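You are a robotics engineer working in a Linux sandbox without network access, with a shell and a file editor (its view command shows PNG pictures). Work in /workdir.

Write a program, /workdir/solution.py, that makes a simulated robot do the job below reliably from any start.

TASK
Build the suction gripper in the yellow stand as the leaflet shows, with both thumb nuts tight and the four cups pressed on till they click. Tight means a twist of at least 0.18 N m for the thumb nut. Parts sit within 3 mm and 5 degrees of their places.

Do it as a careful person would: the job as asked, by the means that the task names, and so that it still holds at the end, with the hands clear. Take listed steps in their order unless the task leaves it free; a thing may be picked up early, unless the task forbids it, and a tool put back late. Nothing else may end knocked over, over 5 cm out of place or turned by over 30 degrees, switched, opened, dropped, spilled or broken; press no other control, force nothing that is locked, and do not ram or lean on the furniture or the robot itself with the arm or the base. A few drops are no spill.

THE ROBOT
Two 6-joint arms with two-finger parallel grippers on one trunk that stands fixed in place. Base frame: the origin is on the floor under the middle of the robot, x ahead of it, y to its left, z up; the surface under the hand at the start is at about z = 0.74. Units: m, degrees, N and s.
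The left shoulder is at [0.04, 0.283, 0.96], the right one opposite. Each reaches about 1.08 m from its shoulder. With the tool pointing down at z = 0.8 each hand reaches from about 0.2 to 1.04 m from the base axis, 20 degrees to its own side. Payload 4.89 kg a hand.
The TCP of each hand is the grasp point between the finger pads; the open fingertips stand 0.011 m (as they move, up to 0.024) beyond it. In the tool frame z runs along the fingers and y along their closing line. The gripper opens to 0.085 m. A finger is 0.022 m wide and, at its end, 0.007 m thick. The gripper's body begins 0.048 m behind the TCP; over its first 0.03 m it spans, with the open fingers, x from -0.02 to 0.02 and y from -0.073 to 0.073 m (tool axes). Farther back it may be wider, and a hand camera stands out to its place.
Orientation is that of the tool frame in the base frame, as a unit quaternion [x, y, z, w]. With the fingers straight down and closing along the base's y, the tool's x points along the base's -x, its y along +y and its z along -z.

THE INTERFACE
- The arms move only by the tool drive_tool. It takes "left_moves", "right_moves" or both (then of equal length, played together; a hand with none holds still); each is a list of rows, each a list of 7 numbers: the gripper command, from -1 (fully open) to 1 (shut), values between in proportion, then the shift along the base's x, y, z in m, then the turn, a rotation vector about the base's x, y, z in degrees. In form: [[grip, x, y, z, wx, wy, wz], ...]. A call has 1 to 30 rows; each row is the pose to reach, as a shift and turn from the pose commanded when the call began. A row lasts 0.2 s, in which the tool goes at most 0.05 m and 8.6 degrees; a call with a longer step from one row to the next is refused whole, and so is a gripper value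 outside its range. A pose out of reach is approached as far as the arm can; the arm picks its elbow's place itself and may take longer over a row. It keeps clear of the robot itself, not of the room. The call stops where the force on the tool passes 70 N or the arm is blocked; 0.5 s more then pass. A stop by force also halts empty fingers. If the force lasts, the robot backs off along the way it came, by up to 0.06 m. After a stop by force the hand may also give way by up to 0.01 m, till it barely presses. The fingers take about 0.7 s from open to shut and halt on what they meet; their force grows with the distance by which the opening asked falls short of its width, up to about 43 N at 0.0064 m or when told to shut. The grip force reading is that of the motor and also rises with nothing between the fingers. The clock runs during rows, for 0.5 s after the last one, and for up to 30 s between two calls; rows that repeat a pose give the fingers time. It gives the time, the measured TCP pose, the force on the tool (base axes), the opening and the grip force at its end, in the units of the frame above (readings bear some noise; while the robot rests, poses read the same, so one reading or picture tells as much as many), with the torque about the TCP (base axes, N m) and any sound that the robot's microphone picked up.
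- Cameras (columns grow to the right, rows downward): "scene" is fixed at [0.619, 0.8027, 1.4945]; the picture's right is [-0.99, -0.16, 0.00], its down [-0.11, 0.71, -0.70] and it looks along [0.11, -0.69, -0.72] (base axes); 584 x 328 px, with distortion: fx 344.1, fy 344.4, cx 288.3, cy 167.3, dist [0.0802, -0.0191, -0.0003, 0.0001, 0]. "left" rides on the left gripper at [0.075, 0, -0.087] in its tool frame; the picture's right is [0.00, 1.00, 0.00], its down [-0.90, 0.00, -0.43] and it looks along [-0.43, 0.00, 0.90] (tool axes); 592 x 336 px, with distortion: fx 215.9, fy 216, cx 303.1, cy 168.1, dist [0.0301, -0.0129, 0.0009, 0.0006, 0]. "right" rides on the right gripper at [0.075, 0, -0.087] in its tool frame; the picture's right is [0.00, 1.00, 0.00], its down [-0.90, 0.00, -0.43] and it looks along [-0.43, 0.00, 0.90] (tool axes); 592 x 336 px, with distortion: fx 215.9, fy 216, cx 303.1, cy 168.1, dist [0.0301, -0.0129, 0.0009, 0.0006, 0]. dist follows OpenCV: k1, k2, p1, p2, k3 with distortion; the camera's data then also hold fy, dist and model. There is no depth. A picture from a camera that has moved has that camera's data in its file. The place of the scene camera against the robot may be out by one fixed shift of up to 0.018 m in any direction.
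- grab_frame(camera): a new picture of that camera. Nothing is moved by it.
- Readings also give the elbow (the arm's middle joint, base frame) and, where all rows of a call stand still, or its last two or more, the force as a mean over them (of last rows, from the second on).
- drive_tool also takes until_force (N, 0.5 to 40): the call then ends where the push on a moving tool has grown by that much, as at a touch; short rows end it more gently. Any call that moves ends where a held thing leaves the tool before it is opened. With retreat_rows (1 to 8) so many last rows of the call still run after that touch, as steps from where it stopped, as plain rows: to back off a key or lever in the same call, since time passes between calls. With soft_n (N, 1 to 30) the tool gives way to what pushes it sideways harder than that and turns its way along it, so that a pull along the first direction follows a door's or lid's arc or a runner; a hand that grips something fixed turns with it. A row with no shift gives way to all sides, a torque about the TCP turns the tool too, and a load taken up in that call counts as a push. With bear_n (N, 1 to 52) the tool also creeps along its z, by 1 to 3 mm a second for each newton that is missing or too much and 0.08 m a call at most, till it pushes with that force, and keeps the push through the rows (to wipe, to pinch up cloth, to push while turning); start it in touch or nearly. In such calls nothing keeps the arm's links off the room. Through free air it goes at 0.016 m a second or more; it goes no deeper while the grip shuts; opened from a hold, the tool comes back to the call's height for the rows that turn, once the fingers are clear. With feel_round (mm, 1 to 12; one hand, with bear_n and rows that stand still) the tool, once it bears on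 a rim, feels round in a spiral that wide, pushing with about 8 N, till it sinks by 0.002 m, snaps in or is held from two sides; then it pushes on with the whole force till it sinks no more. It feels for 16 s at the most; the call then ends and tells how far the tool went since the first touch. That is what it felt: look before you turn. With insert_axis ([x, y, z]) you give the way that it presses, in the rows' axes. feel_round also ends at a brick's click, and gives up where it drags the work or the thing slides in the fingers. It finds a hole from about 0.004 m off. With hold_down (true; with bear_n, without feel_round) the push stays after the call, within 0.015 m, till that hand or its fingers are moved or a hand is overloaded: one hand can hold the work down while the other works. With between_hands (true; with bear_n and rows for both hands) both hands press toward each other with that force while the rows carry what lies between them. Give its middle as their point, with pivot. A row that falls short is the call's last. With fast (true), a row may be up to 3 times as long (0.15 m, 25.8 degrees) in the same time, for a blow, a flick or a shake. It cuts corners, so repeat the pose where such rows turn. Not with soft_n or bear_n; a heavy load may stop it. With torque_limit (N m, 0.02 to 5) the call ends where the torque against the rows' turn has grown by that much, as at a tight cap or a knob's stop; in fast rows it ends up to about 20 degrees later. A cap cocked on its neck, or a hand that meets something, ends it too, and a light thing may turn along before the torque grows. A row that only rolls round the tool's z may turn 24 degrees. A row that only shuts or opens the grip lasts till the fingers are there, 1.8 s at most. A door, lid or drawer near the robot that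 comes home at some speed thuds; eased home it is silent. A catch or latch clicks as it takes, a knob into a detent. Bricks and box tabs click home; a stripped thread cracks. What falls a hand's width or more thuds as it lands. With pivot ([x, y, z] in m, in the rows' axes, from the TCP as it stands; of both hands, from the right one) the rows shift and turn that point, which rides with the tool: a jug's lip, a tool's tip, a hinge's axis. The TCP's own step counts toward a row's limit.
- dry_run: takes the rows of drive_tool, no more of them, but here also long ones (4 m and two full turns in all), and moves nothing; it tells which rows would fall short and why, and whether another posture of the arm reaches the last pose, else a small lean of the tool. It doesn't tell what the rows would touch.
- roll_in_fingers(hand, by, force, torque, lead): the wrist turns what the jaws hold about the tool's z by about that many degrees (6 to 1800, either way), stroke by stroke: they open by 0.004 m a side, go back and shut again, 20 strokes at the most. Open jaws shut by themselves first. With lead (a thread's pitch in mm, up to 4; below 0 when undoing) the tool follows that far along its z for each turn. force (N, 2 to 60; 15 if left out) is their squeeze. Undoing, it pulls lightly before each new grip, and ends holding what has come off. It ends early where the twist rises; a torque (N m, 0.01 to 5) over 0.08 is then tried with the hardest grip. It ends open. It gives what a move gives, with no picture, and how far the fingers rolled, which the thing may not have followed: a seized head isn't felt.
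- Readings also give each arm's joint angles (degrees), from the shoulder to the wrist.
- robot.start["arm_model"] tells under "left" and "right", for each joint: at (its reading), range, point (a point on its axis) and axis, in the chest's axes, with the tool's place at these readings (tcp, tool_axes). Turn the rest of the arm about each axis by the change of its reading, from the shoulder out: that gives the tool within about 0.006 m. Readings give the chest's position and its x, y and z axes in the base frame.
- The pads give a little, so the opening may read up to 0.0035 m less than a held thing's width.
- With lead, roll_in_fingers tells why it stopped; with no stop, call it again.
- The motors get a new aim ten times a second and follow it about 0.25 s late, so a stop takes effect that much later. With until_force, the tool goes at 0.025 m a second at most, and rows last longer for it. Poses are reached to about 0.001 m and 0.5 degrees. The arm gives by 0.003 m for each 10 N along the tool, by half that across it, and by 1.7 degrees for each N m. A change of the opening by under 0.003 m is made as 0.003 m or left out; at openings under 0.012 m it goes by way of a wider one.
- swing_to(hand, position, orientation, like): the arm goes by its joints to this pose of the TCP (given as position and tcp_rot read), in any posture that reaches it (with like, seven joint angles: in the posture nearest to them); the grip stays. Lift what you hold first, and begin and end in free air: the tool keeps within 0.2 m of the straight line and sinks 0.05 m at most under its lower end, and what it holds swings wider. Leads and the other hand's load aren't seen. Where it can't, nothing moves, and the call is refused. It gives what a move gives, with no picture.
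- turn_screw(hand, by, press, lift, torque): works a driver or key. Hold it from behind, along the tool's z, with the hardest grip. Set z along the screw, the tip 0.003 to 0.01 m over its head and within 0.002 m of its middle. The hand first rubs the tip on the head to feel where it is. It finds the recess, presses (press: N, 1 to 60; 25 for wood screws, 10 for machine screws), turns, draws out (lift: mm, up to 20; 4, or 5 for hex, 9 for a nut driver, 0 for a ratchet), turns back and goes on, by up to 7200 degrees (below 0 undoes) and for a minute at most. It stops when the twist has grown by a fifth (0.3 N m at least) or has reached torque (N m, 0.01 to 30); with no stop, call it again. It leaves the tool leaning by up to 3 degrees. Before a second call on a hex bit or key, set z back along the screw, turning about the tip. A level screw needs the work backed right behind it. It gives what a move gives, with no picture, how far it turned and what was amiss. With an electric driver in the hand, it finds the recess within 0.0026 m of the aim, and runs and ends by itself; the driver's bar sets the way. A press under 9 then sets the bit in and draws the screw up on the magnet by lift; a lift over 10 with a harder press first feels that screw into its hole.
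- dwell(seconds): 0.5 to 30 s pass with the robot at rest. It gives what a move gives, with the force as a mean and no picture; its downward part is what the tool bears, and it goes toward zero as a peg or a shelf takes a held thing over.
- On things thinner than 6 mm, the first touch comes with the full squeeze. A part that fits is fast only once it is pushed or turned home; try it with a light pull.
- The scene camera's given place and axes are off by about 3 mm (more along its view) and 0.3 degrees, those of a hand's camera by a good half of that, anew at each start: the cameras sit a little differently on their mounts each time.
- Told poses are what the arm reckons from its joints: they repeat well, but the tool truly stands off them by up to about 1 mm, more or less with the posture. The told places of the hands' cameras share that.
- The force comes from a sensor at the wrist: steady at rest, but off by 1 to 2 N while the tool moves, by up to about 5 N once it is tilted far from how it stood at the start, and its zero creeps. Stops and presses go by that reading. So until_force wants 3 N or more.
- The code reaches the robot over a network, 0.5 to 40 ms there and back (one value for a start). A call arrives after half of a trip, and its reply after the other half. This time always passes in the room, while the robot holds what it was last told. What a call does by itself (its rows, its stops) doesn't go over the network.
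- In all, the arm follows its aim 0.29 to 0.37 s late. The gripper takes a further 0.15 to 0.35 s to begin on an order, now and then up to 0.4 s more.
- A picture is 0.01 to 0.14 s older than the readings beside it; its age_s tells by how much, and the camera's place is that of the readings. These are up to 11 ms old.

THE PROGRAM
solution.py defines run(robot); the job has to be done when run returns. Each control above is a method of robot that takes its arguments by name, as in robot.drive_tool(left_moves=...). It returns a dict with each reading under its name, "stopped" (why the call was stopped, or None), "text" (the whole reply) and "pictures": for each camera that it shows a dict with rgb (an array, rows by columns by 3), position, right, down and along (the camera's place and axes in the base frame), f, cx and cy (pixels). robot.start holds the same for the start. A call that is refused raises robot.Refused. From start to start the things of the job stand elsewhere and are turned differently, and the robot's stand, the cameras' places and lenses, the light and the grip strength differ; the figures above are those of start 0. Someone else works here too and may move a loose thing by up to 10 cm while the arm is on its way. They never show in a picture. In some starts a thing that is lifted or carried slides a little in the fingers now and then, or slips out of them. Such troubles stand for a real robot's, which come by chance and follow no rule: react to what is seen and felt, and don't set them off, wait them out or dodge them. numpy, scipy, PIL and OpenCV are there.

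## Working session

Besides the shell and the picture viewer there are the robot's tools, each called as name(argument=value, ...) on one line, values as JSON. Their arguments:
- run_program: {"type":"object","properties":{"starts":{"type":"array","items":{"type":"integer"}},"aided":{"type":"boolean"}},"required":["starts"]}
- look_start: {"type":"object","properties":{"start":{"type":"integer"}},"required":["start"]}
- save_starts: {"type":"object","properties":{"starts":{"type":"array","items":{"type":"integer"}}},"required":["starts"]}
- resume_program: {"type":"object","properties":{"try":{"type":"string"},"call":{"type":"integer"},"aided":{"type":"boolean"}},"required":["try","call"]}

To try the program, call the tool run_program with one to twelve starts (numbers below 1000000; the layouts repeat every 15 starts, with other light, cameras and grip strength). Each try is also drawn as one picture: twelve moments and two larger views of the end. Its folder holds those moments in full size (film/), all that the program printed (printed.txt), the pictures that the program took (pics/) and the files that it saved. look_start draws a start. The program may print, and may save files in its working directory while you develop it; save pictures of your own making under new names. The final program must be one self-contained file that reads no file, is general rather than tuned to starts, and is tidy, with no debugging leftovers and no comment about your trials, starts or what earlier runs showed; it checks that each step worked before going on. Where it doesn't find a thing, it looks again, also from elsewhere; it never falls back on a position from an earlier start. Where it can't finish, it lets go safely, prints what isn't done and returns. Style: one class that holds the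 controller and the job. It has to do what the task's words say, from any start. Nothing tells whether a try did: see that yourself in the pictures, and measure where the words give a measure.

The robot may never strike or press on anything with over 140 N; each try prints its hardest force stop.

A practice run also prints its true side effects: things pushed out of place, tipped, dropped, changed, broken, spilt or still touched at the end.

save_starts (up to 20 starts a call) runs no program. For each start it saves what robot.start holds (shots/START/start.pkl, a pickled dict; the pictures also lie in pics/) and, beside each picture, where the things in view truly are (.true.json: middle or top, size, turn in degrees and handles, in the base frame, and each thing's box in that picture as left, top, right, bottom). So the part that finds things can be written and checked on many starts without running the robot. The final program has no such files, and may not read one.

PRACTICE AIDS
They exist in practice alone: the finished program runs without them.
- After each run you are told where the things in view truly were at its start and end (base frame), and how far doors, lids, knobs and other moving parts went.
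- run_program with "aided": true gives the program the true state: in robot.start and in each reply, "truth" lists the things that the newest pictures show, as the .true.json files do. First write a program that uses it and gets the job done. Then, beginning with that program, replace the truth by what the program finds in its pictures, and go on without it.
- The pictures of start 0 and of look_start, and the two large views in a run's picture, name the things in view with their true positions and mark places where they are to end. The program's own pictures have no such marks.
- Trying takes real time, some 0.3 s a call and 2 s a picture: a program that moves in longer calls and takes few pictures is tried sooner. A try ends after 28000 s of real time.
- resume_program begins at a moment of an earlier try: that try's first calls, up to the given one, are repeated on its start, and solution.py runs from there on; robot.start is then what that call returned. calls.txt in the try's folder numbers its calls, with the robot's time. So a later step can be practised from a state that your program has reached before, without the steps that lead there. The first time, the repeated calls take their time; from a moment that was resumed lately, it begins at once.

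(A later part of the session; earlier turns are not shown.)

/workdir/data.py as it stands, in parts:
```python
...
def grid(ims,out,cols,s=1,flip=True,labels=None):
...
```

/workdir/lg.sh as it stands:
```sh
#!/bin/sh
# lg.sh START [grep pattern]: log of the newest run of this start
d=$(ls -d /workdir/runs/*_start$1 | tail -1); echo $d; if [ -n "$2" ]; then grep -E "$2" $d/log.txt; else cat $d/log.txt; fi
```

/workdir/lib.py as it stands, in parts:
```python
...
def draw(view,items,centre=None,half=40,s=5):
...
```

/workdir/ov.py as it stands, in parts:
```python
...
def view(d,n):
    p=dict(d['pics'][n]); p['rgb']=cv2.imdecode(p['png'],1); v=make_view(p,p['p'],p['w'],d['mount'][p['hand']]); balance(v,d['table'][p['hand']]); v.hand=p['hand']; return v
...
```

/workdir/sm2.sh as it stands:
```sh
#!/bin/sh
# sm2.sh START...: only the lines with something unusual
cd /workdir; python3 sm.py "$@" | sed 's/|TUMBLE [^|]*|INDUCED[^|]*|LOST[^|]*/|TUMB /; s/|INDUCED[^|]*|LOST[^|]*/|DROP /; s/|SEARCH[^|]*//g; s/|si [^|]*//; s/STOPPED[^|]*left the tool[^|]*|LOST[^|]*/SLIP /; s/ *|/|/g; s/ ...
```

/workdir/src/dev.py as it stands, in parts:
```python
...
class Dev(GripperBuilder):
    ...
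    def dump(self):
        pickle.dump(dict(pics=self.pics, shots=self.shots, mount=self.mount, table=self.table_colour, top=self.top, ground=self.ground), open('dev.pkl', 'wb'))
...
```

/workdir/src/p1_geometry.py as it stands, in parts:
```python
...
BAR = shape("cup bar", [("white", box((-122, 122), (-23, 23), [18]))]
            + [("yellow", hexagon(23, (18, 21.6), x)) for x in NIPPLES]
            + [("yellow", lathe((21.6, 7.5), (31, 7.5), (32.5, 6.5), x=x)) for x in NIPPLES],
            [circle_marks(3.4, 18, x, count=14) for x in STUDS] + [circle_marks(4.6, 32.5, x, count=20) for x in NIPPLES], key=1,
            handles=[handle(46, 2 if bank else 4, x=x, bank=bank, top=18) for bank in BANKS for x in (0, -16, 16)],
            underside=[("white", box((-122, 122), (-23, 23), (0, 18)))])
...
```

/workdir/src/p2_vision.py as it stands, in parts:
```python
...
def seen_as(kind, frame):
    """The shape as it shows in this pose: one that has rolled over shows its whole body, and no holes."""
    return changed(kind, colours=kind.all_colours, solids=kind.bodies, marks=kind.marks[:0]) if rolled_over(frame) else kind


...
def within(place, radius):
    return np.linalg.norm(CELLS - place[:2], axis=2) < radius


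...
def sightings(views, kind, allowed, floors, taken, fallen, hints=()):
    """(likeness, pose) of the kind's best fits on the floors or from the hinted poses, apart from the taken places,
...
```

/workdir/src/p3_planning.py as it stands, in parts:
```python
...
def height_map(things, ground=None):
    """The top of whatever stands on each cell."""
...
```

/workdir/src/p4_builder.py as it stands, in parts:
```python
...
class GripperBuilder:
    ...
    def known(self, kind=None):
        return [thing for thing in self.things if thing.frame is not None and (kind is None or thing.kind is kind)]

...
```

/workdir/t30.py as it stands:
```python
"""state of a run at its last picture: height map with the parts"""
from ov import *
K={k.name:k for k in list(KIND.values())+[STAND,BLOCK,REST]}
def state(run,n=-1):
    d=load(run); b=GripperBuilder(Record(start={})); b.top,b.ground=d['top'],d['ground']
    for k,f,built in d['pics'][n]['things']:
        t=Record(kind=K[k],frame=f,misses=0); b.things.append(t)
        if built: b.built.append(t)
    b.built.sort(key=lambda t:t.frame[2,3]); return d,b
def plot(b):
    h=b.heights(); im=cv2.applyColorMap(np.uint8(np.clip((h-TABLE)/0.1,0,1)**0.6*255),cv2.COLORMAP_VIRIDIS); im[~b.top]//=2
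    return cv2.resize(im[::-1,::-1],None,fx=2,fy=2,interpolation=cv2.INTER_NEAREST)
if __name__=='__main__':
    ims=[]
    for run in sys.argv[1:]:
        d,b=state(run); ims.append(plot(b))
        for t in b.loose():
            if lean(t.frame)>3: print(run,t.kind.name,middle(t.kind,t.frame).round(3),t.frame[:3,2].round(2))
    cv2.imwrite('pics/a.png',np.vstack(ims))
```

run_program(starts=[2,7,9,12])

```text
start 2: the program ran to its end; ended at 401 s after 230 calls; force stops 0; side effects: none; picture: runs/027_start2/film.png
truly, at the start (base frame, m): ejector housing middle [0.948, 0.313, 0.777], turned -74.0 degrees; ejector cartridge middle [0.692, -0.26, 0.759], turned -122.0 degrees; ejector cartridge middle [0.797, -0.244, 0.759], turned 44.0 degrees; silencer middle [1.013, -0.002, 0.759], turned -12.0 degrees; gasket middle [0.808, 0.263, 0.756], turned -99.0 degrees; cup bar middle [0.713, 0.042, 0.756], turned -90.0 degrees; bronze strainer middle [0.944, 0.033, 0.75], turned -40.0 degrees; bronze strainer middle [1.042, -0.291, 0.75], turned -93.0 degrees; bronze strainer middle [0.765, -0.079, 0.75], turned -51.0 degrees; bronze strainer middle [0.915, -0.148, 0.75], turned -104.0 degrees; thumb nut middle [0.669, 0.272, 0.753], turned 6.0 degrees; thumb nut middle [0.724, 0.201, 0.753], turned 23.0 degrees; bellows cup middle [0.78, -0.39, 0.76], turned 55.0 degrees; bellows cup middle [0.775, 0.0, 0.76], turned 87.0 degrees; bellows cup middle [0.641, 0.055, 0.76], turned -176.0 degrees; bellows cup middle [0.786, -0.185, 0.76], turned 84.0 degrees
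truly, at the end (base frame, m): ejector housing middle [0.851, 0.009, 0.789], turned -90.0 degrees; ejector cartridge middle [0.851, -0.025, 0.787], turned -61.0 degrees; ejector cartridge middle [0.85, 0.043, 0.787], turned 115.0 degrees; silencer middle [0.851, 0.01, 0.787], turned -86.0 degrees; gasket middle [0.851, 0.009, 0.794], turned -90.0 degrees; cup bar middle [0.794, 0.001, 0.777], turned -86.0 degrees; bronze strainer middle [0.944, 0.033, 0.75], turned -40.0 degrees; bronze strainer middle [1.042, -0.291, 0.75], turned -93.0 degrees; bronze strainer middle [0.765, -0.079, 0.75], turned -51.0 degrees; bronze strainer middle [0.915, -0.148, 0.75], turned -104.0 degrees; thumb nut middle [0.669, 0.272, 0.753], turned 6.0 degrees; thumb nut middle [0.724, 0.201, 0.753], turned 23.0 degrees; bellows cup middle [0.78, -0.39, 0.76], turned 55.0 degrees; bellows cup middle [0.773, -0.009, 0.763], turned 97.0 degrees; bellows cup middle [0.641, 0.055, 0.76], turned -176.0 degrees; bellows cup middle [0.786, -0.185, 0.76], turned 84.0 degrees
Stopped: the hand can't get at the cup bar
Not done: 1 x cup bar
Not done: 2 x thumb nut
Not done: 4 x strainer
Not done: 4 x cup

start 7: the program ran to its end; ended at 1111 s after 616 calls; force stops 0; side effects: grip strainer on the floor; picture: runs/027_start7/film.png
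truly, at the start (base frame, m): ejector housing middle [0.96, 0.266, 0.777], turned 88.0 degrees; ejector cartridge middle [0.72, -0.098, 0.759], turned 84.0 degrees; ejector cartridge middle [0.781, 0.091, 0.759], turned 54.0 degrees; silencer middle [0.944, 0.112, 0.759], turned -15.0 degrees; gasket middle [0.851, 0.438, 0.756], turned -70.0 degrees; cup bar middle [0.72, 0.153, 0.756], turned 92.0 degrees; bronze strainer middle [0.773, 0.133, 0.75], turned 40.0 degrees; bronze strainer middle [0.831, 0.191, 0.758], turned -92.0 degrees; bronze strainer middle [1.049, -0.155, 0.75], turned -105.0 degrees; bronze strainer middle [0.801, -0.006, 0.75], turned -99.0 degrees; thumb nut middle [0.748, 0.544, 0.753], turned -121.0 degrees; thumb nut middle [0.699, 0.343, 0.753], turned 108.0 degrees; bellows cup middle [0.728, -0.046, 0.76], turned -66.0 degrees; bellows cup middle [0.856, -0.253, 0.76], turned 16.0 degrees; bellows cup middle [0.94, 0.05, 0.76], turned 146.0 degrees; bellows cup middle [0.751, -0.183, 0.76], turned 163.0 degrees
truly, at the end (base frame, m): ejector housing middle [0.85, 0.159, 0.789], turned 90.0 degrees; gasket middle [0.851, 0.159, 0.794], turned -90.0 degrees; cup bar middle [0.851, 0.159, 0.812], turned 90.0 degrees; bronze strainer middle [1.049, -0.155, 0.75], turned -105.0 degrees; bronze strainer middle [0.801, -0.006, 0.75], turned -99.0 degrees; thumb nut middle [0.851, 0.227, 0.833], turned 39.0 degrees; thumb nut middle [0.85, 0.091, 0.833], turned -93.0 degrees; bellows cup middle [0.728, -0.046, 0.76], turned -66.0 degrees; bellows cup middle [0.856, -0.253, 0.76], turned 16.0 degrees; bellows cup middle [0.94, 0.05, 0.76], turned 146.0 degrees; bellows cup middle [0.751, -0.183, 0.76], turned 163.0 degrees; gasket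 rest middle [0.851, 0.437, 0.747], turned -70.0 degrees; medium green post middle [0.865, -0.592, 0.782], turned -90.0 degrees; orange plug middle [0.695, 0.752, 0.747], turned 171.0 degrees
Stopped: no strainer is to be seen
Not done: 3 x strainer
Not done: 4 x cup

start 9: the program ran to its end; ended at 1382 s after 768 calls; force stops 0; side effects: none; picture: runs/027_start9/film.png
truly, at the start (base frame, m): ejector housing middle [0.998, 0.337, 0.777], turned -166.0 degrees; ejector cartridge middle [0.97, -0.099, 0.759], turned -154.0 degrees; ejector cartridge middle [0.731, -0.133, 0.759], turned -20.0 degrees; silencer middle [0.786, -0.303, 0.759], turned -110.0 degrees; gasket middle [0.844, 0.297, 0.756], turned -78.0 degrees; cup bar middle [0.668, 0.021, 0.756], turned -94.0 degrees; bronze strainer middle [0.774, 0.013, 0.75], turned -146.0 degrees; bronze strainer middle [0.873, -0.394, 0.75], turned 131.0 degrees; bronze strainer middle [0.993, -0.32, 0.75], turned -87.0 degrees; bronze strainer middle [0.783, -0.151, 0.75], turned 151.0 degrees; thumb nut middle [0.687, 0.244, 0.753], turned -171.0 degrees; thumb nut middle [0.681, 0.197, 0.753], turned -6.0 degrees; bellows cup middle [0.914, -0.127, 0.76], turned 29.0 degrees; bellows cup middle [0.73, -0.224, 0.76], turned -10.0 degrees; bellows cup middle [0.947, -0.023, 0.76], turned 77.0 degrees; bellows cup middle [0.707, -0.294, 0.76], turned 23.0 degrees
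truly, at the end (base frame, m): ejector housing middle [0.85, 0.01, 0.789], turned 90.0 degrees; gasket middle [0.85, 0.01, 0.794], turned -90.0 degrees; cup bar middle [0.85, 0.01, 0.812], turned -90.0 degrees; bronze strainer middle [0.85, 0.112, 0.83], turned 154.0 degrees; bronze strainer middle [0.85, -0.092, 0.83], turned -155.0 degrees; bronze strainer middle [0.85, -0.024, 0.83], turned 3.0 degrees; bronze strainer middle [0.85, 0.043, 0.83], turned -9.0 degrees; thumb nut middle [0.851, 0.078, 0.833], turned -33.0 degrees; thumb nut middle [0.85, -0.058, 0.833], turned 115.0 degrees; bellows cup middle [0.85, 0.044, 0.839], turned 53.0 degrees; bellows cup middle [0.85, -0.024, 0.839], turned 64.0 degrees; bellows cup middle [0.85, 0.112, 0.839], turned 20.0 degrees; bellows cup middle [0.85, -0.092, 0.839], turned 141.0 degrees; gasket rest middle [0.845, 0.298, 0.747], turned -79.0 degrees

start 12: the program ran to its end; ended at 463 s after 270 calls; force stops 0; side effects: none; picture: runs/027_start12/film.png
truly, at the start (base frame, m): ejector housing middle [0.956, 0.303, 0.777], turned 121.0 degrees; ejector cartridge middle [1.028, -0.36, 0.759], turned -16.0 degrees; ejector cartridge middle [1.032, -0.186, 0.759], turned 128.0 degrees; silencer middle [0.775, -0.247, 0.759], turned 119.0 degrees; gasket middle [0.832, 0.298, 0.756], turned -86.0 degrees; cup bar middle [0.695, 0.202, 0.756], turned 103.0 degrees; bronze strainer middle [0.86, 0.032, 0.758], turned -75.0 degrees; bronze strainer middle [0.713, -0.198, 0.75], turned 163.0 degrees; bronze strainer middle [1.043, -0.279, 0.75], turned -134.0 degrees; bronze strainer middle [0.794, 0.042, 0.75], turned 148.0 degrees; thumb nut middle [0.807, 0.427, 0.753], turned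 -141.0 degrees; thumb nut middle [0.737, 0.037, 0.753], turned 71.0 degrees; bellows cup middle [0.714, -0.087, 0.76], turned -114.0 degrees; bellows cup middle [0.995, 0.033, 0.76], turned -118.0 degrees; bellows cup middle [0.734, -0.334, 0.76], turned -114.0 degrees; bellows cup middle [0.64, -0.323, 0.76], turned -49.0 degrees
truly, at the end (base frame, m): ejector housing middle [0.85, 0.01, 0.789], turned 90.0 degrees; ejector cartridge middle [0.849, -0.024, 0.787], turned 148.0 degrees; ejector cartridge middle [0.849, 0.044, 0.787], turned -171.0 degrees; gasket middle [0.839, 0.064, 0.813], turned -88.0 degrees; cup bar middle [0.695, 0.202, 0.756], turned 103.0 degrees; bronze strainer middle [0.679, -0.151, 0.75], turned -95.0 degrees; bronze strainer middle [0.713, -0.198, 0.75], turned 163.0 degrees; bronze strainer middle [1.043, -0.279, 0.75], turned -134.0 degrees; bronze strainer middle [0.794, 0.042, 0.75], turned 148.0 degrees; thumb nut middle [0.807, 0.427, 0.753], turned -141.0 degrees; thumb nut middle [0.737, 0.037, 0.753], turned 71.0 degrees; bellows cup middle [0.714, -0.087, 0.76], turned -114.0 degrees; bellows cup middle [0.995, 0.033, 0.76], turned -118.0 degrees; bellows cup middle [0.734, -0.334, 0.76], turned -114.0 degrees; bellows cup middle [0.64, -0.323, 0.76], turned -49.0 degrees; orange plug middle [0.695, 0.602, 0.747], turned 171.0 degrees
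Stopped: the gasket is no longer in its place
Not done: 1 x cup bar
Not done: 2 x thumb nut
Not done: 4 x strainer
Not done: 4 x cup
```

```bash
cd /workdir && N=90 W=200 ./sm2.sh 2 7 9 12
```

```text
027_start2
36 housing L -89/-10_7|hov 0.62|DROP|@0.54 [0.922 0.214 0.777] 0.00
103 silencer l -15/35_0|hov 0.85|DROP|@0.80 [0.991 0.085 0.750] 90
131 silencer l -30/20_0|hov 0.87|ih 0.66 0.1|pd [0.1 -0.5 -0.1]
150 silencer l 105/-55_0|hov 0.89|ih 0.51 0.9|pd [-0.4 -0.2 0.5]
198 cartridge R 75/10_0|hov 0.84|DROP|@0.83 [0.818 -0.128 0.759] 0.00
339 cup bar L -90/0_0|hov 0.70|DROP|sits 0.02 [2.6 0.8 31.7]|sits 0.01 [-0.1 0.3 -0.0]|@0.44 [0.794 0.002 0.777] 146.2
384 PLAN cup bar None
384 PLAN aside cup None
027_start7
|@0.80 [0.773 0.133 0.751] 0.00|@0.74 [1.048 -0.155 0.751] 0.00
46 aside stra l -0/0_0|hov 0.79|ih 0.09 -0.5|pd [-0.3 -0.2 -0.4]
96 silencer L -15/10_0|hov 0.84|DROP|@0.76 [0.924 0.107 0.750] 90
126 silencer ROUGH l -30/10_0|hov 0.81|ih 0.11 0.8|pd [-0.1 -0.2 0.6]|@0.81 [0.940 0.319 0.750] 90
162 silencer l 120/-60_0|hov 0.83|ih 0.20 0.5|pd [-0.1 -0.1 0.3]
208 cartridge L -90/0_0|hov 0.76|DROP|@0.63 [0.800 0.133 0.748] 90
240 cartridge ROUGH l -0/10_0|hov 0.74|ih 0.73 0.0|pd [0.3 0.1 -0.2]|@0.64 [0.942 0.310 0.748] 90
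276 cartridge l -0/0_0|hov 0.70|ih 0.57 0.5|pd [0.4 0.1 0.2]
295 cartridge l 105/-60_0|hov 0.79|ih 0.60 0.1|pd [-0.0 0.0 -0.0]
372 gasket L -90/0_0|hov 0.79|DROP|sits 0.19 [2.2 -1.3 15.7]|sits 0.16 [-2.4 0.5 31.3]|@0.74 [0.850 0.205 0.824] 9.62
447 cup bar L -90/0_0|hov 0.64|DROP|@0.72 [0.764 0.155 0.756] 0.00
605 strainer L 90/0_0|hov 0.81|DROP|sits 0.01 [-0.1 -0.3 -4.2]|sits 0.00 [-0.1 -0.1 3.2]|@0.73 [0.961 0.300 0.746] 90
647 strainer l 105/-60_0|hov 0.76|ih 0.51 -0.6|pd [-0.3 -0.2 -1.0]
027_start9
|@0.68 [0.687 0.244 0.754] 0.00|@0.75 [0.774 0.014 0.751] 0.00|@0.67 [0.993 -0.320 0.751] 0.00
56 housing L -90/20_0|hov 0.68|DROP|@0.53 [0.927 0.182 0.779] 4.83
137 silencer R 15/0_0|hov 0.70|DROP|@0.79 [0.776 -0.116 0.750] 90
177 silencer l -30/0_0|hov 0.85|ih 0.51 -0.4|pd [0.1 -1.0 -0.6]
203 silencer l 90/-55_0|hov 0.84
205 silencer l 90/-55_0|hov 0.82|ih 0.60 1.5|pd [0.4 0.1 -0.5]
284 cartridge R 90/0_0|hov 0.80|DROP|sits 0.00 [0.0 0.0 0.4]|sits 0.00 [0.2 0.6 0.7]|@0.62 [0.730 -0.042 0.748] 90
328 cartridge r -75/-60_0|hov 0.82|ih 0.55 0.2|pd [-0.1 -0.3 -0.8]
386 gasket L -90/0_0|hov 0.79|SLIP|@0.75 [0.849 0.178 0.774] 14.76
418 gasket L -90/0_0|hov 0.71|DROP|@0.76 [0.853 0.109 0.786] 30.68
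485 cup bar L -90/0_0|hov 0.56|DROP|@0.71 [0.707 0.019 0.757] 1.64
565 thumb nut L 14/0_0|hov 0.92|DROP|@0.73 [0.774 0.156 0.754] 0.00
600 thumb nut L -15/0_0|hov 0.91|DROP|@0.59 [0.762 0.065 0.753] 90
634 thumb nut L -15/0_0|hov 0.01|@0.65 [0.766 0.138 0.753] 90
654 thumb nut l 60/-60_0|hov 0.48|ih 0.82 0.5|pd [0.0 0.1 -1.1]
721 thumb nut l -30/25_0|hov 0.87|ih 0.42 0.5|pd [0.0 -0.0 0.4]
820 strainer L -90/10_0|hov 0.75|DROP|@0.68 [0.795 -0.065 0.746] 90
856 strainer l -120/-60_0|hov 0.72|ih 0.50 0.4|pd [0.6 -0.2 -1.5]
942 strainer R 90/0_0|hov 0.76|DROP|@0.56 [0.911 -0.162 0.746] 90
980 strainer ROUGH r -90/-10_-0|hov 0.41|ih 0.53 -1.4|pd [-0.4 -0.4 -1.6]|@0.70 [0.780 -0.161 0.746] 90
1021 strainer r 120/-60_0|hov 0.71|ih 0.60 -0.3|pd [-0.1 -0.4 -1.5]
1102 cup R 75/10_0|hov 0.83|DROP|@0.66 [0.926 -0.096 0.758] 84
1142 cup ROUGH r 75/-10_-0|hov 0.68|ih 0.36 -1.1|pd [-0.7 -0.5 -1.0]|@0.79 [0.740 -0.010 0.758] 84
1186 cup r 15/20_0|hov 0.78|ih 0.39 0.8|pd [-0.1 0.1 2.9]
1288 cup R 74/0_0|hov 0.83|DROP|@0.83 [0.761 -0.163 0.758] 84
1322 cup r -45/-60_0|hov 0.76|ih 0.24 1.2|pd [-0.2 0.3 2.9]
027_start12
|@0.74 [1.043 -0.279 0.751] 0.00
48 aside stra l 0/0_0|hov 0.00|@0.62 [0.827 -0.025 0.754] 90
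75 aside stra l -135/-60_0|hov 0.45|ih 0.37 0.1|pd [-0.1 -0.5 -1.7]
102 housing L -90/0_7|hov 0.62|DROP|@0.48 [0.946 0.267 0.777] 0.00
168 silencer R 15/0_0|hov 0.79|DROP|sits 0.00 [-0.1 -0.0 -1.2]|sits 0.00 [-0.5 -0.2 0.9]|@0.77 [0.836 -0.036 0.811] 0.00
250 cartridge r 15/25_0|hov 0.87|DROP|@0.86 [0.929 -0.124 0.759] 0.00
308 cartridge R 90/20_0|hov 0.85|DROP|@0.65 [1.002 -0.306 0.748] 90
340 cartridge r -60/30_-0|hov 0.57|ih 0.55 0.2|pd [0.7 0.5 0.1]
362 cartridge r 30/55_0|hov 0.70|ih 0.40 -0.2|pd [0.5 0.0 0.5]
417 gasket L -90/0_0|hov 0.78|DROP|sits 0.30 [-2.0 0.9 -2.2]
```

```bash
cd /workdir && ./lg.sh 12 | awk '$1>=430' | cut -c1-150; ./lg.sh 7 | awk '$1>=664' | grep -v found | cut -c1-150 | head -30; python3 ov.py 12 430 470
```

```text
  434 grip 45.8 12.2 [-0.4 0.0 -0.0]
  434 held 0.71 [0.1 -0.1 -0.0]
  438 INDUCED row 11/14 [0.848 0.036 0.868]
  439 LOST gasket 42.7 False
  441 sits 0.30 [-2.0 0.9 -2.2]
  441 PLAN gasket final left 11.0 (0.848 0.012 0.810 -90 0_-0)>(0.850 0.011 0.812 -90 0_0)
  443 hover 0.25 [0.1 -3.2] 0.01
  448 grip 45.8 12.2 [1.3 0.8 0.4]
  448 held 0.09 [-0.1 -0.0 0.4]
  449 pressed [-0.1 0.0 -2.2] (3.10 -0.70 0.20) True
  452 sits 0.21 [-0.3 -0.9 -2.9]
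  452 PLAN cup bar final left 18.7 (0.696 0.202 0.766 -77 0_0)>(0.850 0.011 0.822 -90 0_0)
  669 put down [-0.3 -0.2 -1.0]
  671 PLAN strainer final left 17.8 (0.940 0.310 0.774 30 0_0)>(0.852 0.262 0.854 90 0_0)
  674 sight 0.64 [-0.3 -0.8 -0.3] [-0.1 -0.0 0.0]
  677 hover 0.77 [-0.2 -0.8] 0.00
  682 grip 12.7 18.9 [-0.5 -0.1 0.0]
  682 held 0.38 [-0.5 0.1 0.0]
  685 in hand 0.44 [0.0 0.0 0.7] [0.0 0.0 0.0]
  688 pressed [-0.1 -0.3 0.6] (-0.30 -0.60 0.90) True
  691 sits 0.54 [0.3 -0.0 -0.9]
  691 PLAN strainer final left 17.9 (0.773 0.133 0.774 -30 0_0)>(0.851 0.193 0.854 -90 0_0)
  698 sight 0.66 [0.1 -0.2 -0.4] [0.1 0.0 -0.0]
  701 hover 0.00 [0.0 0.0] 0.00
  701 SEARCH strainer [0.773 0.133 0.740]
```

View /workdir/pics/a.png

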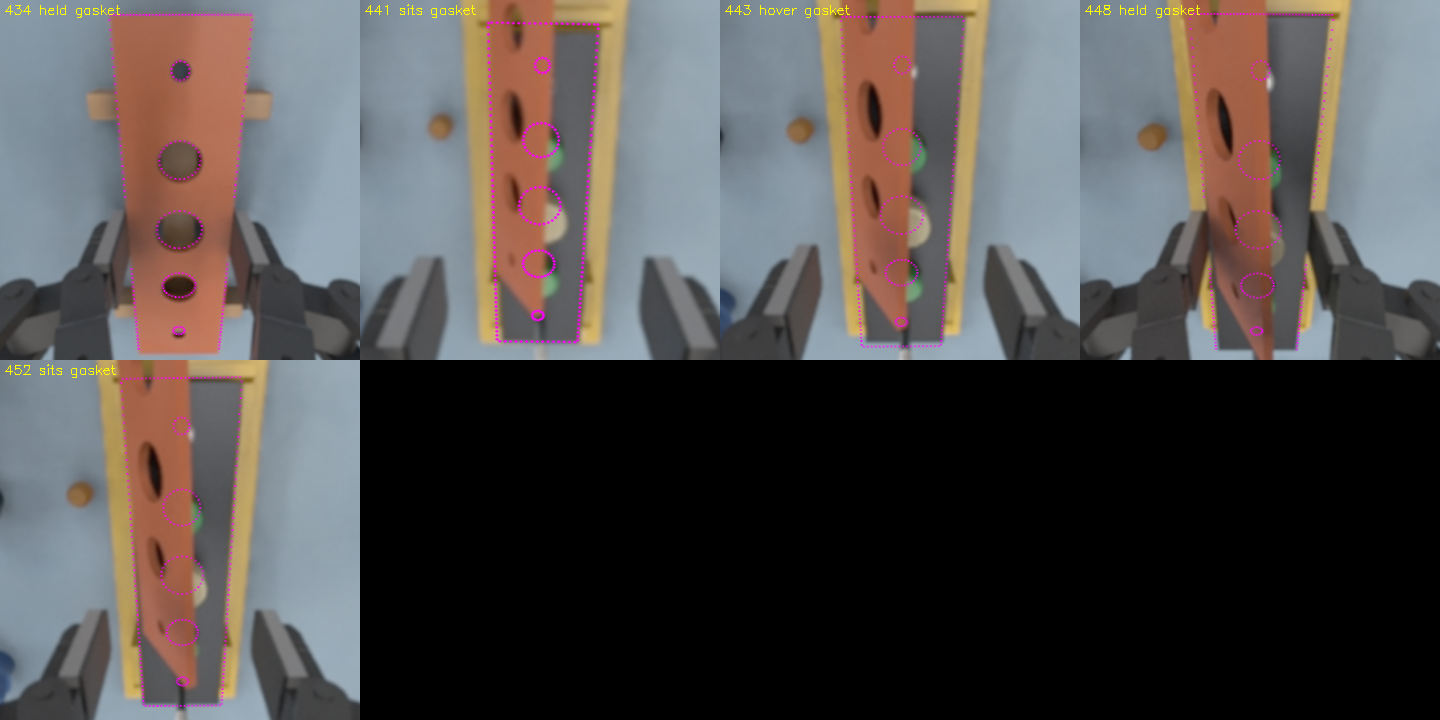

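```bash
cd /workdir && cat > t36.py <<'EOF'
import glob,re,collections,numpy as np,sys
S=collections.defaultdict(list)
for f in sorted(glob.glob('runs/*/log.txt')):
    if int(f[5:8])<int(sys.argv[1]): continue
    kind=None
    for l in open(f):
        m=re.match(r'\s*\d+ +PLAN (aside )?(.*?) (final|stage|drag|rough|None)',l)
        if m: kind=m[2]; fin=m[3]=='final'
        m=re.match(r'\s*\d+ +(hover|held|in hand|sits|sight) (\S+)',l)
        if m and (fin or m[1]=='hover'): S[m[1],kind].append(float(m[2]))
for k in sorted(S):
    v=np.sort(S[k]); print('%-8s%-10s n=%3d med %.2f low:'%(*k,len(v),np.median(v)),' '.join('%.2f'%x for x in v[v>0.04][:9]),'| zeros',(v<=0.04).sum())
EOF
python3 t36.py 24
```

```text
held    cartridge  n= 24 med 0.73 low: 0.30 0.30 0.60 0.67 0.68 0.68 0.69 0.69 0.70 | zeros 0
held    cup        n=  6 med 0.49 low: 0.45 0.46 0.48 0.51 0.52 0.53 | zeros 0
held    cup bar    n= 14 med 0.48 low: 0.13 0.13 0.13 0.37 0.39 0.46 0.48 0.49 0.49 | zeros 0
held    gasket     n= 20 med 0.72 low: 0.09 0.48 0.51 0.58 0.69 0.70 0.70 0.71 0.71 | zeros 0
held    housing    n= 19 med 0.59 low: 0.36 0.51 0.51 0.54 0.57 0.57 0.57 0.58 0.58 | zeros 0
held    silencer   n= 13 med 0.65 low: 0.52 0.54 0.56 0.57 0.62 0.62 0.65 0.66 0.77 | zeros 0
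held    strainer   n=  8 med 0.38 low: 0.20 0.21 0.34 0.38 0.38 0.39 0.39 0.54 | zeros 0
held    thumb nut  n=  6 med 0.44 low: 0.38 0.41 0.43 0.45 0.46 0.65 | zeros 0
hover   cartridge  n= 31 med 0.81 low: 0.57 0.70 0.70 0.74 0.76 0.78 0.78 0.78 0.79 | zeros 0
hover   cup        n=  9 med 0.83 low: 0.64 0.68 0.76 0.78 0.83 0.83 0.87 0.88 0.91 | zeros 0
hover   cup bar    n= 14 med 0.63 low: 0.36 0.56 0.57 0.58 0.59 0.60 0.62 0.64 0.65 | zeros 0
hover   gasket     n= 40 med 0.69 low: 0.25 0.50 0.56 0.56 0.57 0.58 0.58 0.59 0.59 | zeros 0
hover   housing    n= 20 med 0.69 low: 0.61 0.61 0.61 0.62 0.62 0.64 0.64 0.67 0.68 | zeros 0
hover   silencer   n= 21 med 0.84 low: 0.46 0.70 0.71 0.72 0.78 0.79 0.80 0.81 0.82 | zeros 0
hover   strainer   n= 16 med 0.75 low: 0.41 0.45 0.71 0.72 0.72 0.75 0.75 0.76 0.76 | zeros 2
hover   thumb nut  n=  9 med 0.86 low: 0.48 0.83 0.85 0.86 0.87 0.88 0.91 0.92 | zeros 1
in hand cartridge  n= 20 med 0.46 low: 0.26 0.28 0.31 0.32 0.33 0.33 0.35 0.35 0.36 | zeros 0
in hand cup        n=  4 med 0.35 low: 0.17 0.34 0.37 0.46 | zeros 0
in hand cup bar    n=  7 med 0.47 low: 0.36 0.40 0.45 0.47 0.55 0.56 0.58 | zeros 0
in hand gasket     n=  7 med 0.75 low: 0.72 0.73 0.75 0.75 0.77 0.79 0.79 | zeros 0
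in hand housing    n= 10 med 0.72 low: 0.62 0.64 0.68 0.70 0.71 0.74 0.75 0.75 0.76 | zeros 0
in hand silencer   n= 10 med 0.68 low: 0.56 0.57 0.58 0.64 0.67 0.68 0.69 0.69 0.73 | zeros 0
in hand strainer   n=  5 med 0.44 low: 0.37 0.41 0.44 0.46 0.49 | zeros 0
in hand thumb nut  n=  4 med 0.78 low: 0.73 0.76 0.79 0.82 | zeros 0
sight   cartridge  n= 24 med 0.67 low: 0.46 0.52 0.57 0.58 0.61 0.61 0.63 0.64 0.65 | zeros 0
sight   cup        n=  6 med 0.60 low: 0.54 0.56 0.58 0.62 0.64 0.72 | zeros 0
sight   cup bar    n= 13 med 0.70 low: 0.43 0.63 0.64 0.65 0.66 0.69 0.70 0.70 0.70 | zeros 0
sight   gasket     n= 18 med 0.63 low: 0.53 0.59 0.59 0.60 0.60 0.60 0.61 0.62 0.63 | zeros 0
sight   housing    n= 19 med 0.88 low: 0.78 0.80 0.81 0.81 0.84 0.87 0.87 0.88 0.88 | zeros 0
sight   silencer   n= 12 med 0.62 low: 0.48 0.51 0.56 0.58 0.60 0.62 0.63 0.63 0.64 | zeros 0
sight   strainer   n=  9 med 0.64 low: 0.59 0.60 0.61 0.63 0.64 0.64 0.65 0.66 0.67 | zeros 0
sight   thumb nut  n=  7 med 0.49 low: 0.45 0.48 0.48 0.49 0.52 0.60 0.60 | zeros 0
sits    cartridge  n= 22 med 0.72 low: 0.50 0.57 0.58 0.58 0.61 0.64 0.69 0.72 0.72 | zeros 2
sits    cup        n=  4 med 0.73 low: 0.69 0.72 0.75 0.76 | zeros 0
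sits    cup bar    n=  7 med 0.63 low: 0.60 0.63 0.65 0.66 0.68 | zeros 2
sits    gasket     n= 13 med 0.65 low: 0.16 0.19 0.21 0.30 0.65 0.66 0.69 0.70 0.71 | zeros 2
sits    housing    n= 10 med 0.70 low: 0.50 0.54 0.62 0.66 0.69 0.72 0.72 0.74 0.76 | zeros 0
sits    silencer   n= 12 med 0.49 low: 0.43 0.47 0.49 0.49 0.50 0.50 0.51 0.52 0.52 | zeros 2
sits    strainer   n=  7 med 0.55 low: 0.54 0.55 0.63 0.64 0.67 | zeros 2
sits    thumb nut  n=  4 med 0.93 low: 0.89 0.92 0.93 0.93 | zeros 0
```

```bash
cd /workdir && python3 t36.py 14 | grep -E "^(sits|hover|sight)" ; cat > t37.py <<'EOF'
from t30 import *
import time
d,b=state('runs/027_start2'); p=[t for t in b.things if t.kind is BAR][0]
vs=[view(d,n) for n in (-2,-1)]; c=np.array([0.794,0.001,0.777])
f=sightings(vs,BAR,within(c,0.05),height_map(b.known()),[],True)[0][1]; p.frame=f; print(f.round(3))
grid([draw(v,[(seen_as(BAR,f),f)],s=1.2) for v in vs],'pics/a.png',2,flip=False)
pickle.dump(f,open('/tmp/f.pkl','wb'))
EOF
python3 t37.py
```

```text
[[-0.08   0.852 -0.517  0.803]
 [ 0.979 -0.031 -0.203  0.005]
 [-0.19  -0.523 -0.831  0.79 ]
 [ 0.     0.     0.     1.   ]]Traceback (most recent call last):
  File "/workdir/t36.py", line 10, in <module>
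    if m and (fin or m[1]=='hover'): S[m[1],kind].append(float(m[2]))
              ^^^
NameError: name 'fin' is not defined. Did you mean: 'bin'?
```

View /workdir/pics/a.png

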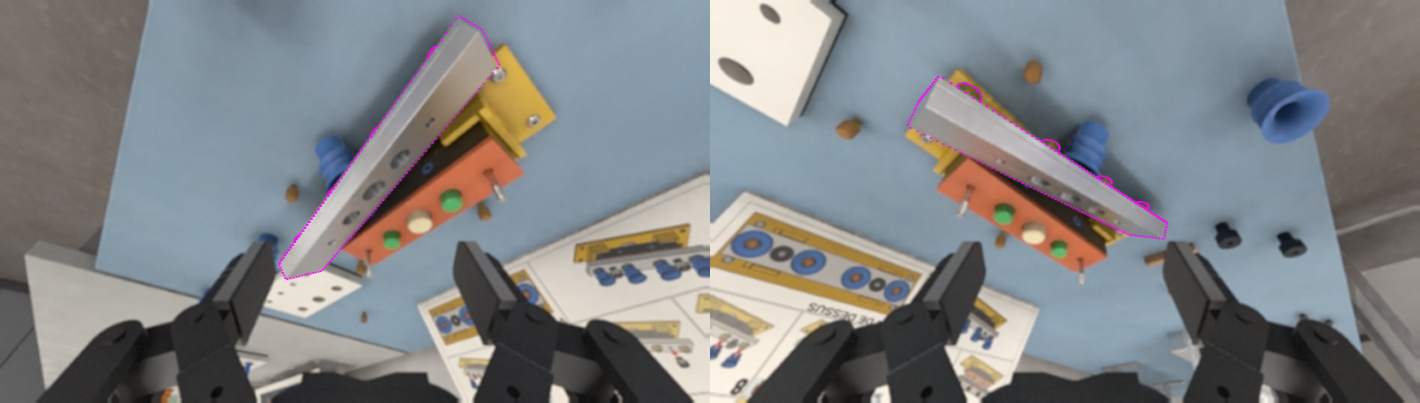

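```bash
cd /workdir && sed -i 's/^    kind=None/    kind=None; fin=True/' t36.py && python3 t36.py 17 | grep -E "^(sits|hover)" | cut -c1-100; cat > t38.py <<'EOF'
import glob,re,collections,sys
C=collections.Counter(); L=collections.Counter(); per=collections.defaultdict(lambda:[0,[]])
for f in sorted(glob.glob('runs/*/log.txt')):
    if int(f[5:8])<int(sys.argv[1]): continue
    kind=None; s=int(f.split('start')[1].split('/')[0]); th=0
    for l in open(f):
        m=re.match(r'\s*\d+ +PLAN (aside )?(.*?) (final|stage|drag|rough|None)',l)
        if m: kind=m[2]
        m=re.match(r'\s*(\d+) +held ',l)
        if m: C[kind]+=1; per[s][0]+=1; th=int(m[1])
        m=re.match(r'\s*(\d+) +STOPPED +(\d+).*left the tool',l)
        if m: L[kind]+=1; per[s][1].append('%s:%s@%d/r%s'%(f[5:8],kind and kind[:4],per[s][0],m[2]))
print({k:(L[k],C[k]) for k in C}); 
for s in sorted(per): print(s,*per[s])
EOF
python3 t38.py 10
```

```text
hover   cartridge  n= 59 med 0.82 low: 0.57 0.64 0.70 0.70 0.74 0.76 0.78 0.78 0.78 | zeros 1
hover   cup        n= 33 med 0.86 low: 0.64 0.68 0.71 0.76 0.78 0.81 0.82 0.83 0.83 | zeros 1
hover   cup bar    n= 60 med 0.65 low: 0.09 0.19 0.21 0.21 0.21 0.21 0.21 0.21 0.21 | zeros 0
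hover   gasket     n= 90 med 0.74 low: 0.19 0.19 0.19 0.20 0.20 0.20 0.20 0.20 0.20 | zeros 0
hover   housing    n= 81 med 0.69 low: 0.15 0.19 0.22 0.23 0.25 0.25 0.25 0.26 0.26 | zeros 0
hover   silencer   n= 40 med 0.83 low: 0.46 0.70 0.71 0.72 0.77 0.78 0.79 0.79 0.80 | zeros 1
hover   strainer   n= 38 med 0.77 low: 0.25 0.30 0.41 0.45 0.47 0.69 0.71 0.72 0.72 | zeros 3
hover   thumb nut  n= 23 med 0.86 low: 0.31 0.48 0.59 0.74 0.74 0.83 0.84 0.85 0.85 | zeros 1
sits    cartridge  n= 44 med 0.73 low: 0.50 0.57 0.58 0.58 0.60 0.60 0.61 0.63 0.64 | zeros 2
sits    cup        n= 20 med 0.76 low: 0.69 0.69 0.69 0.70 0.71 0.72 0.73 0.73 0.74 | zeros 0
sits    cup bar    n= 15 med 0.60 low: 0.28 0.35 0.38 0.60 0.61 0.63 0.65 0.66 0.68 | zeros 4
sits    gasket     n= 22 med 0.67 low: 0.07 0.14 0.16 0.19 0.21 0.30 0.65 0.65 0.66 | zeros 2
sits    housing    n= 22 med 0.68 low: 0.50 0.54 0.54 0.60 0.62 0.62 0.65 0.66 0.67 | zeros 0
sits    silencer   n= 26 med 0.50 low: 0.43 0.44 0.46 0.47 0.47 0.49 0.49 0.49 0.50 | zeros 4
sits    strainer   n= 23 med 0.57 low: 0.27 0.32 0.51 0.54 0.54 0.54 0.55 0.56 0.57 | zeros 2
sits    thumb nut  n= 13 med 0.90 low: 0.85 0.88 0.89 0.89 0.89 0.90 0.90 0.91 0.92 | zeros 0
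{None: (0, 31), 'housing': (2, 60), 'silencer': (0, 38), 'cartridge': (0, 58), 'gasket': (5, 34), 'cup bar': (2, 42), 'thumb nut': (1, 22), 'strainer': (0, 35), 'cup': (1, 31)}
2 54 ['021:gask@38/r4']
3 24 ['017:cup@20/r10']
4 29 []
6 9 []
7 23 []
9 55 ['026:gask@16/r12', '027:gask@27/r11']
12 13 []
13 74 ['022:hous@33/r5', '025:gask@61/r7', '025:cup @65/r6', '026:hous@66/r5']
100 20 ['020:thum@7/r7']
101 6 ['020:gask@6/r6']
102 19 []
103 25 ['020:cup @23/r7']
```

```bash
cd /workdir; ls; wc -l src/*.py; cat mk.sh; cat ed.py
```

```text
__pycache__
col.py
cols.pkl
data.py
e1.py
e10.py
e11.py
e12.py
e13.py
e14.py
e15.py
e16.py
e2.py
e3.py
e4.py
e5.py
e6.py
e7.py
e8.py
e9.py
ed.py
geo.py
last.sh
lg.sh
lib.py
mk.sh
mounts.pkl
obs.pkl
ov.py
pics
pv.py
runs
sheet.py
shots
sm.py
sm2.sh
solution.py
src
src_old1
src_old2
src_old3
start0
t1.py
t10.py
t11.py
t12.py
t13.py
t14.py
t15.py
t16.py
t17.py
t18.py
t19.py
t2.py
t20.py
t21.py
t22.py
t23.py
t24.py
t25.py
t26.py
t27.py
t28.py
t29.py
t3.py
t30.py
t31.py
t32.py
t33.py
t34.py
t35.py
t36.py
t37.py
t38.py
t4.py
t5.py
t6.py
t7.py
t8.py
t9.py
tests
truth.py
v1.py
v2.py
worlds.pkl
x1.py
xlib.py
ylib.py
   53 src/dev.py
  205 src/p1_geometry.py
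  405 src/p2_vision.py
  334 src/p3_planning.py
  467 src/p4_builder.py
 1464 total
#!/bin/sh
# mk.sh final | [DROP="{...}"] mk.sh QUICK(0/1) [test file]
cd /workdir
if [ "$1" = final ]; then cat src/p[1-4]*.py | grep -v '#dbg$' > solution.py
else (cat src/p[1-4]*.py; echo "QUICK=$1"; echo "DROP=${DROP:-dict()}"; cat src/dev.py $2) > solution.py; fi
python3 -m py_compile solution.py && wc -l solution.py
def sub(path, old, new):
    s=open(path).read(); assert s.count(old)==1,(path,old,s.count(old)); open(path,'w').write(s.replace(old,new))
def between(path, a, z, new):
    s=open(path).read(); i=s.index(a); j=s.index(z,i) if z else len(s); open(path,'w').write(s[:i]+new+s[j:])
g,v,p,b=['/workdir/src/'+n for n in('p1_geometry.py','p2_vision.py','p3_planning.py','p4_builder.py')]
```

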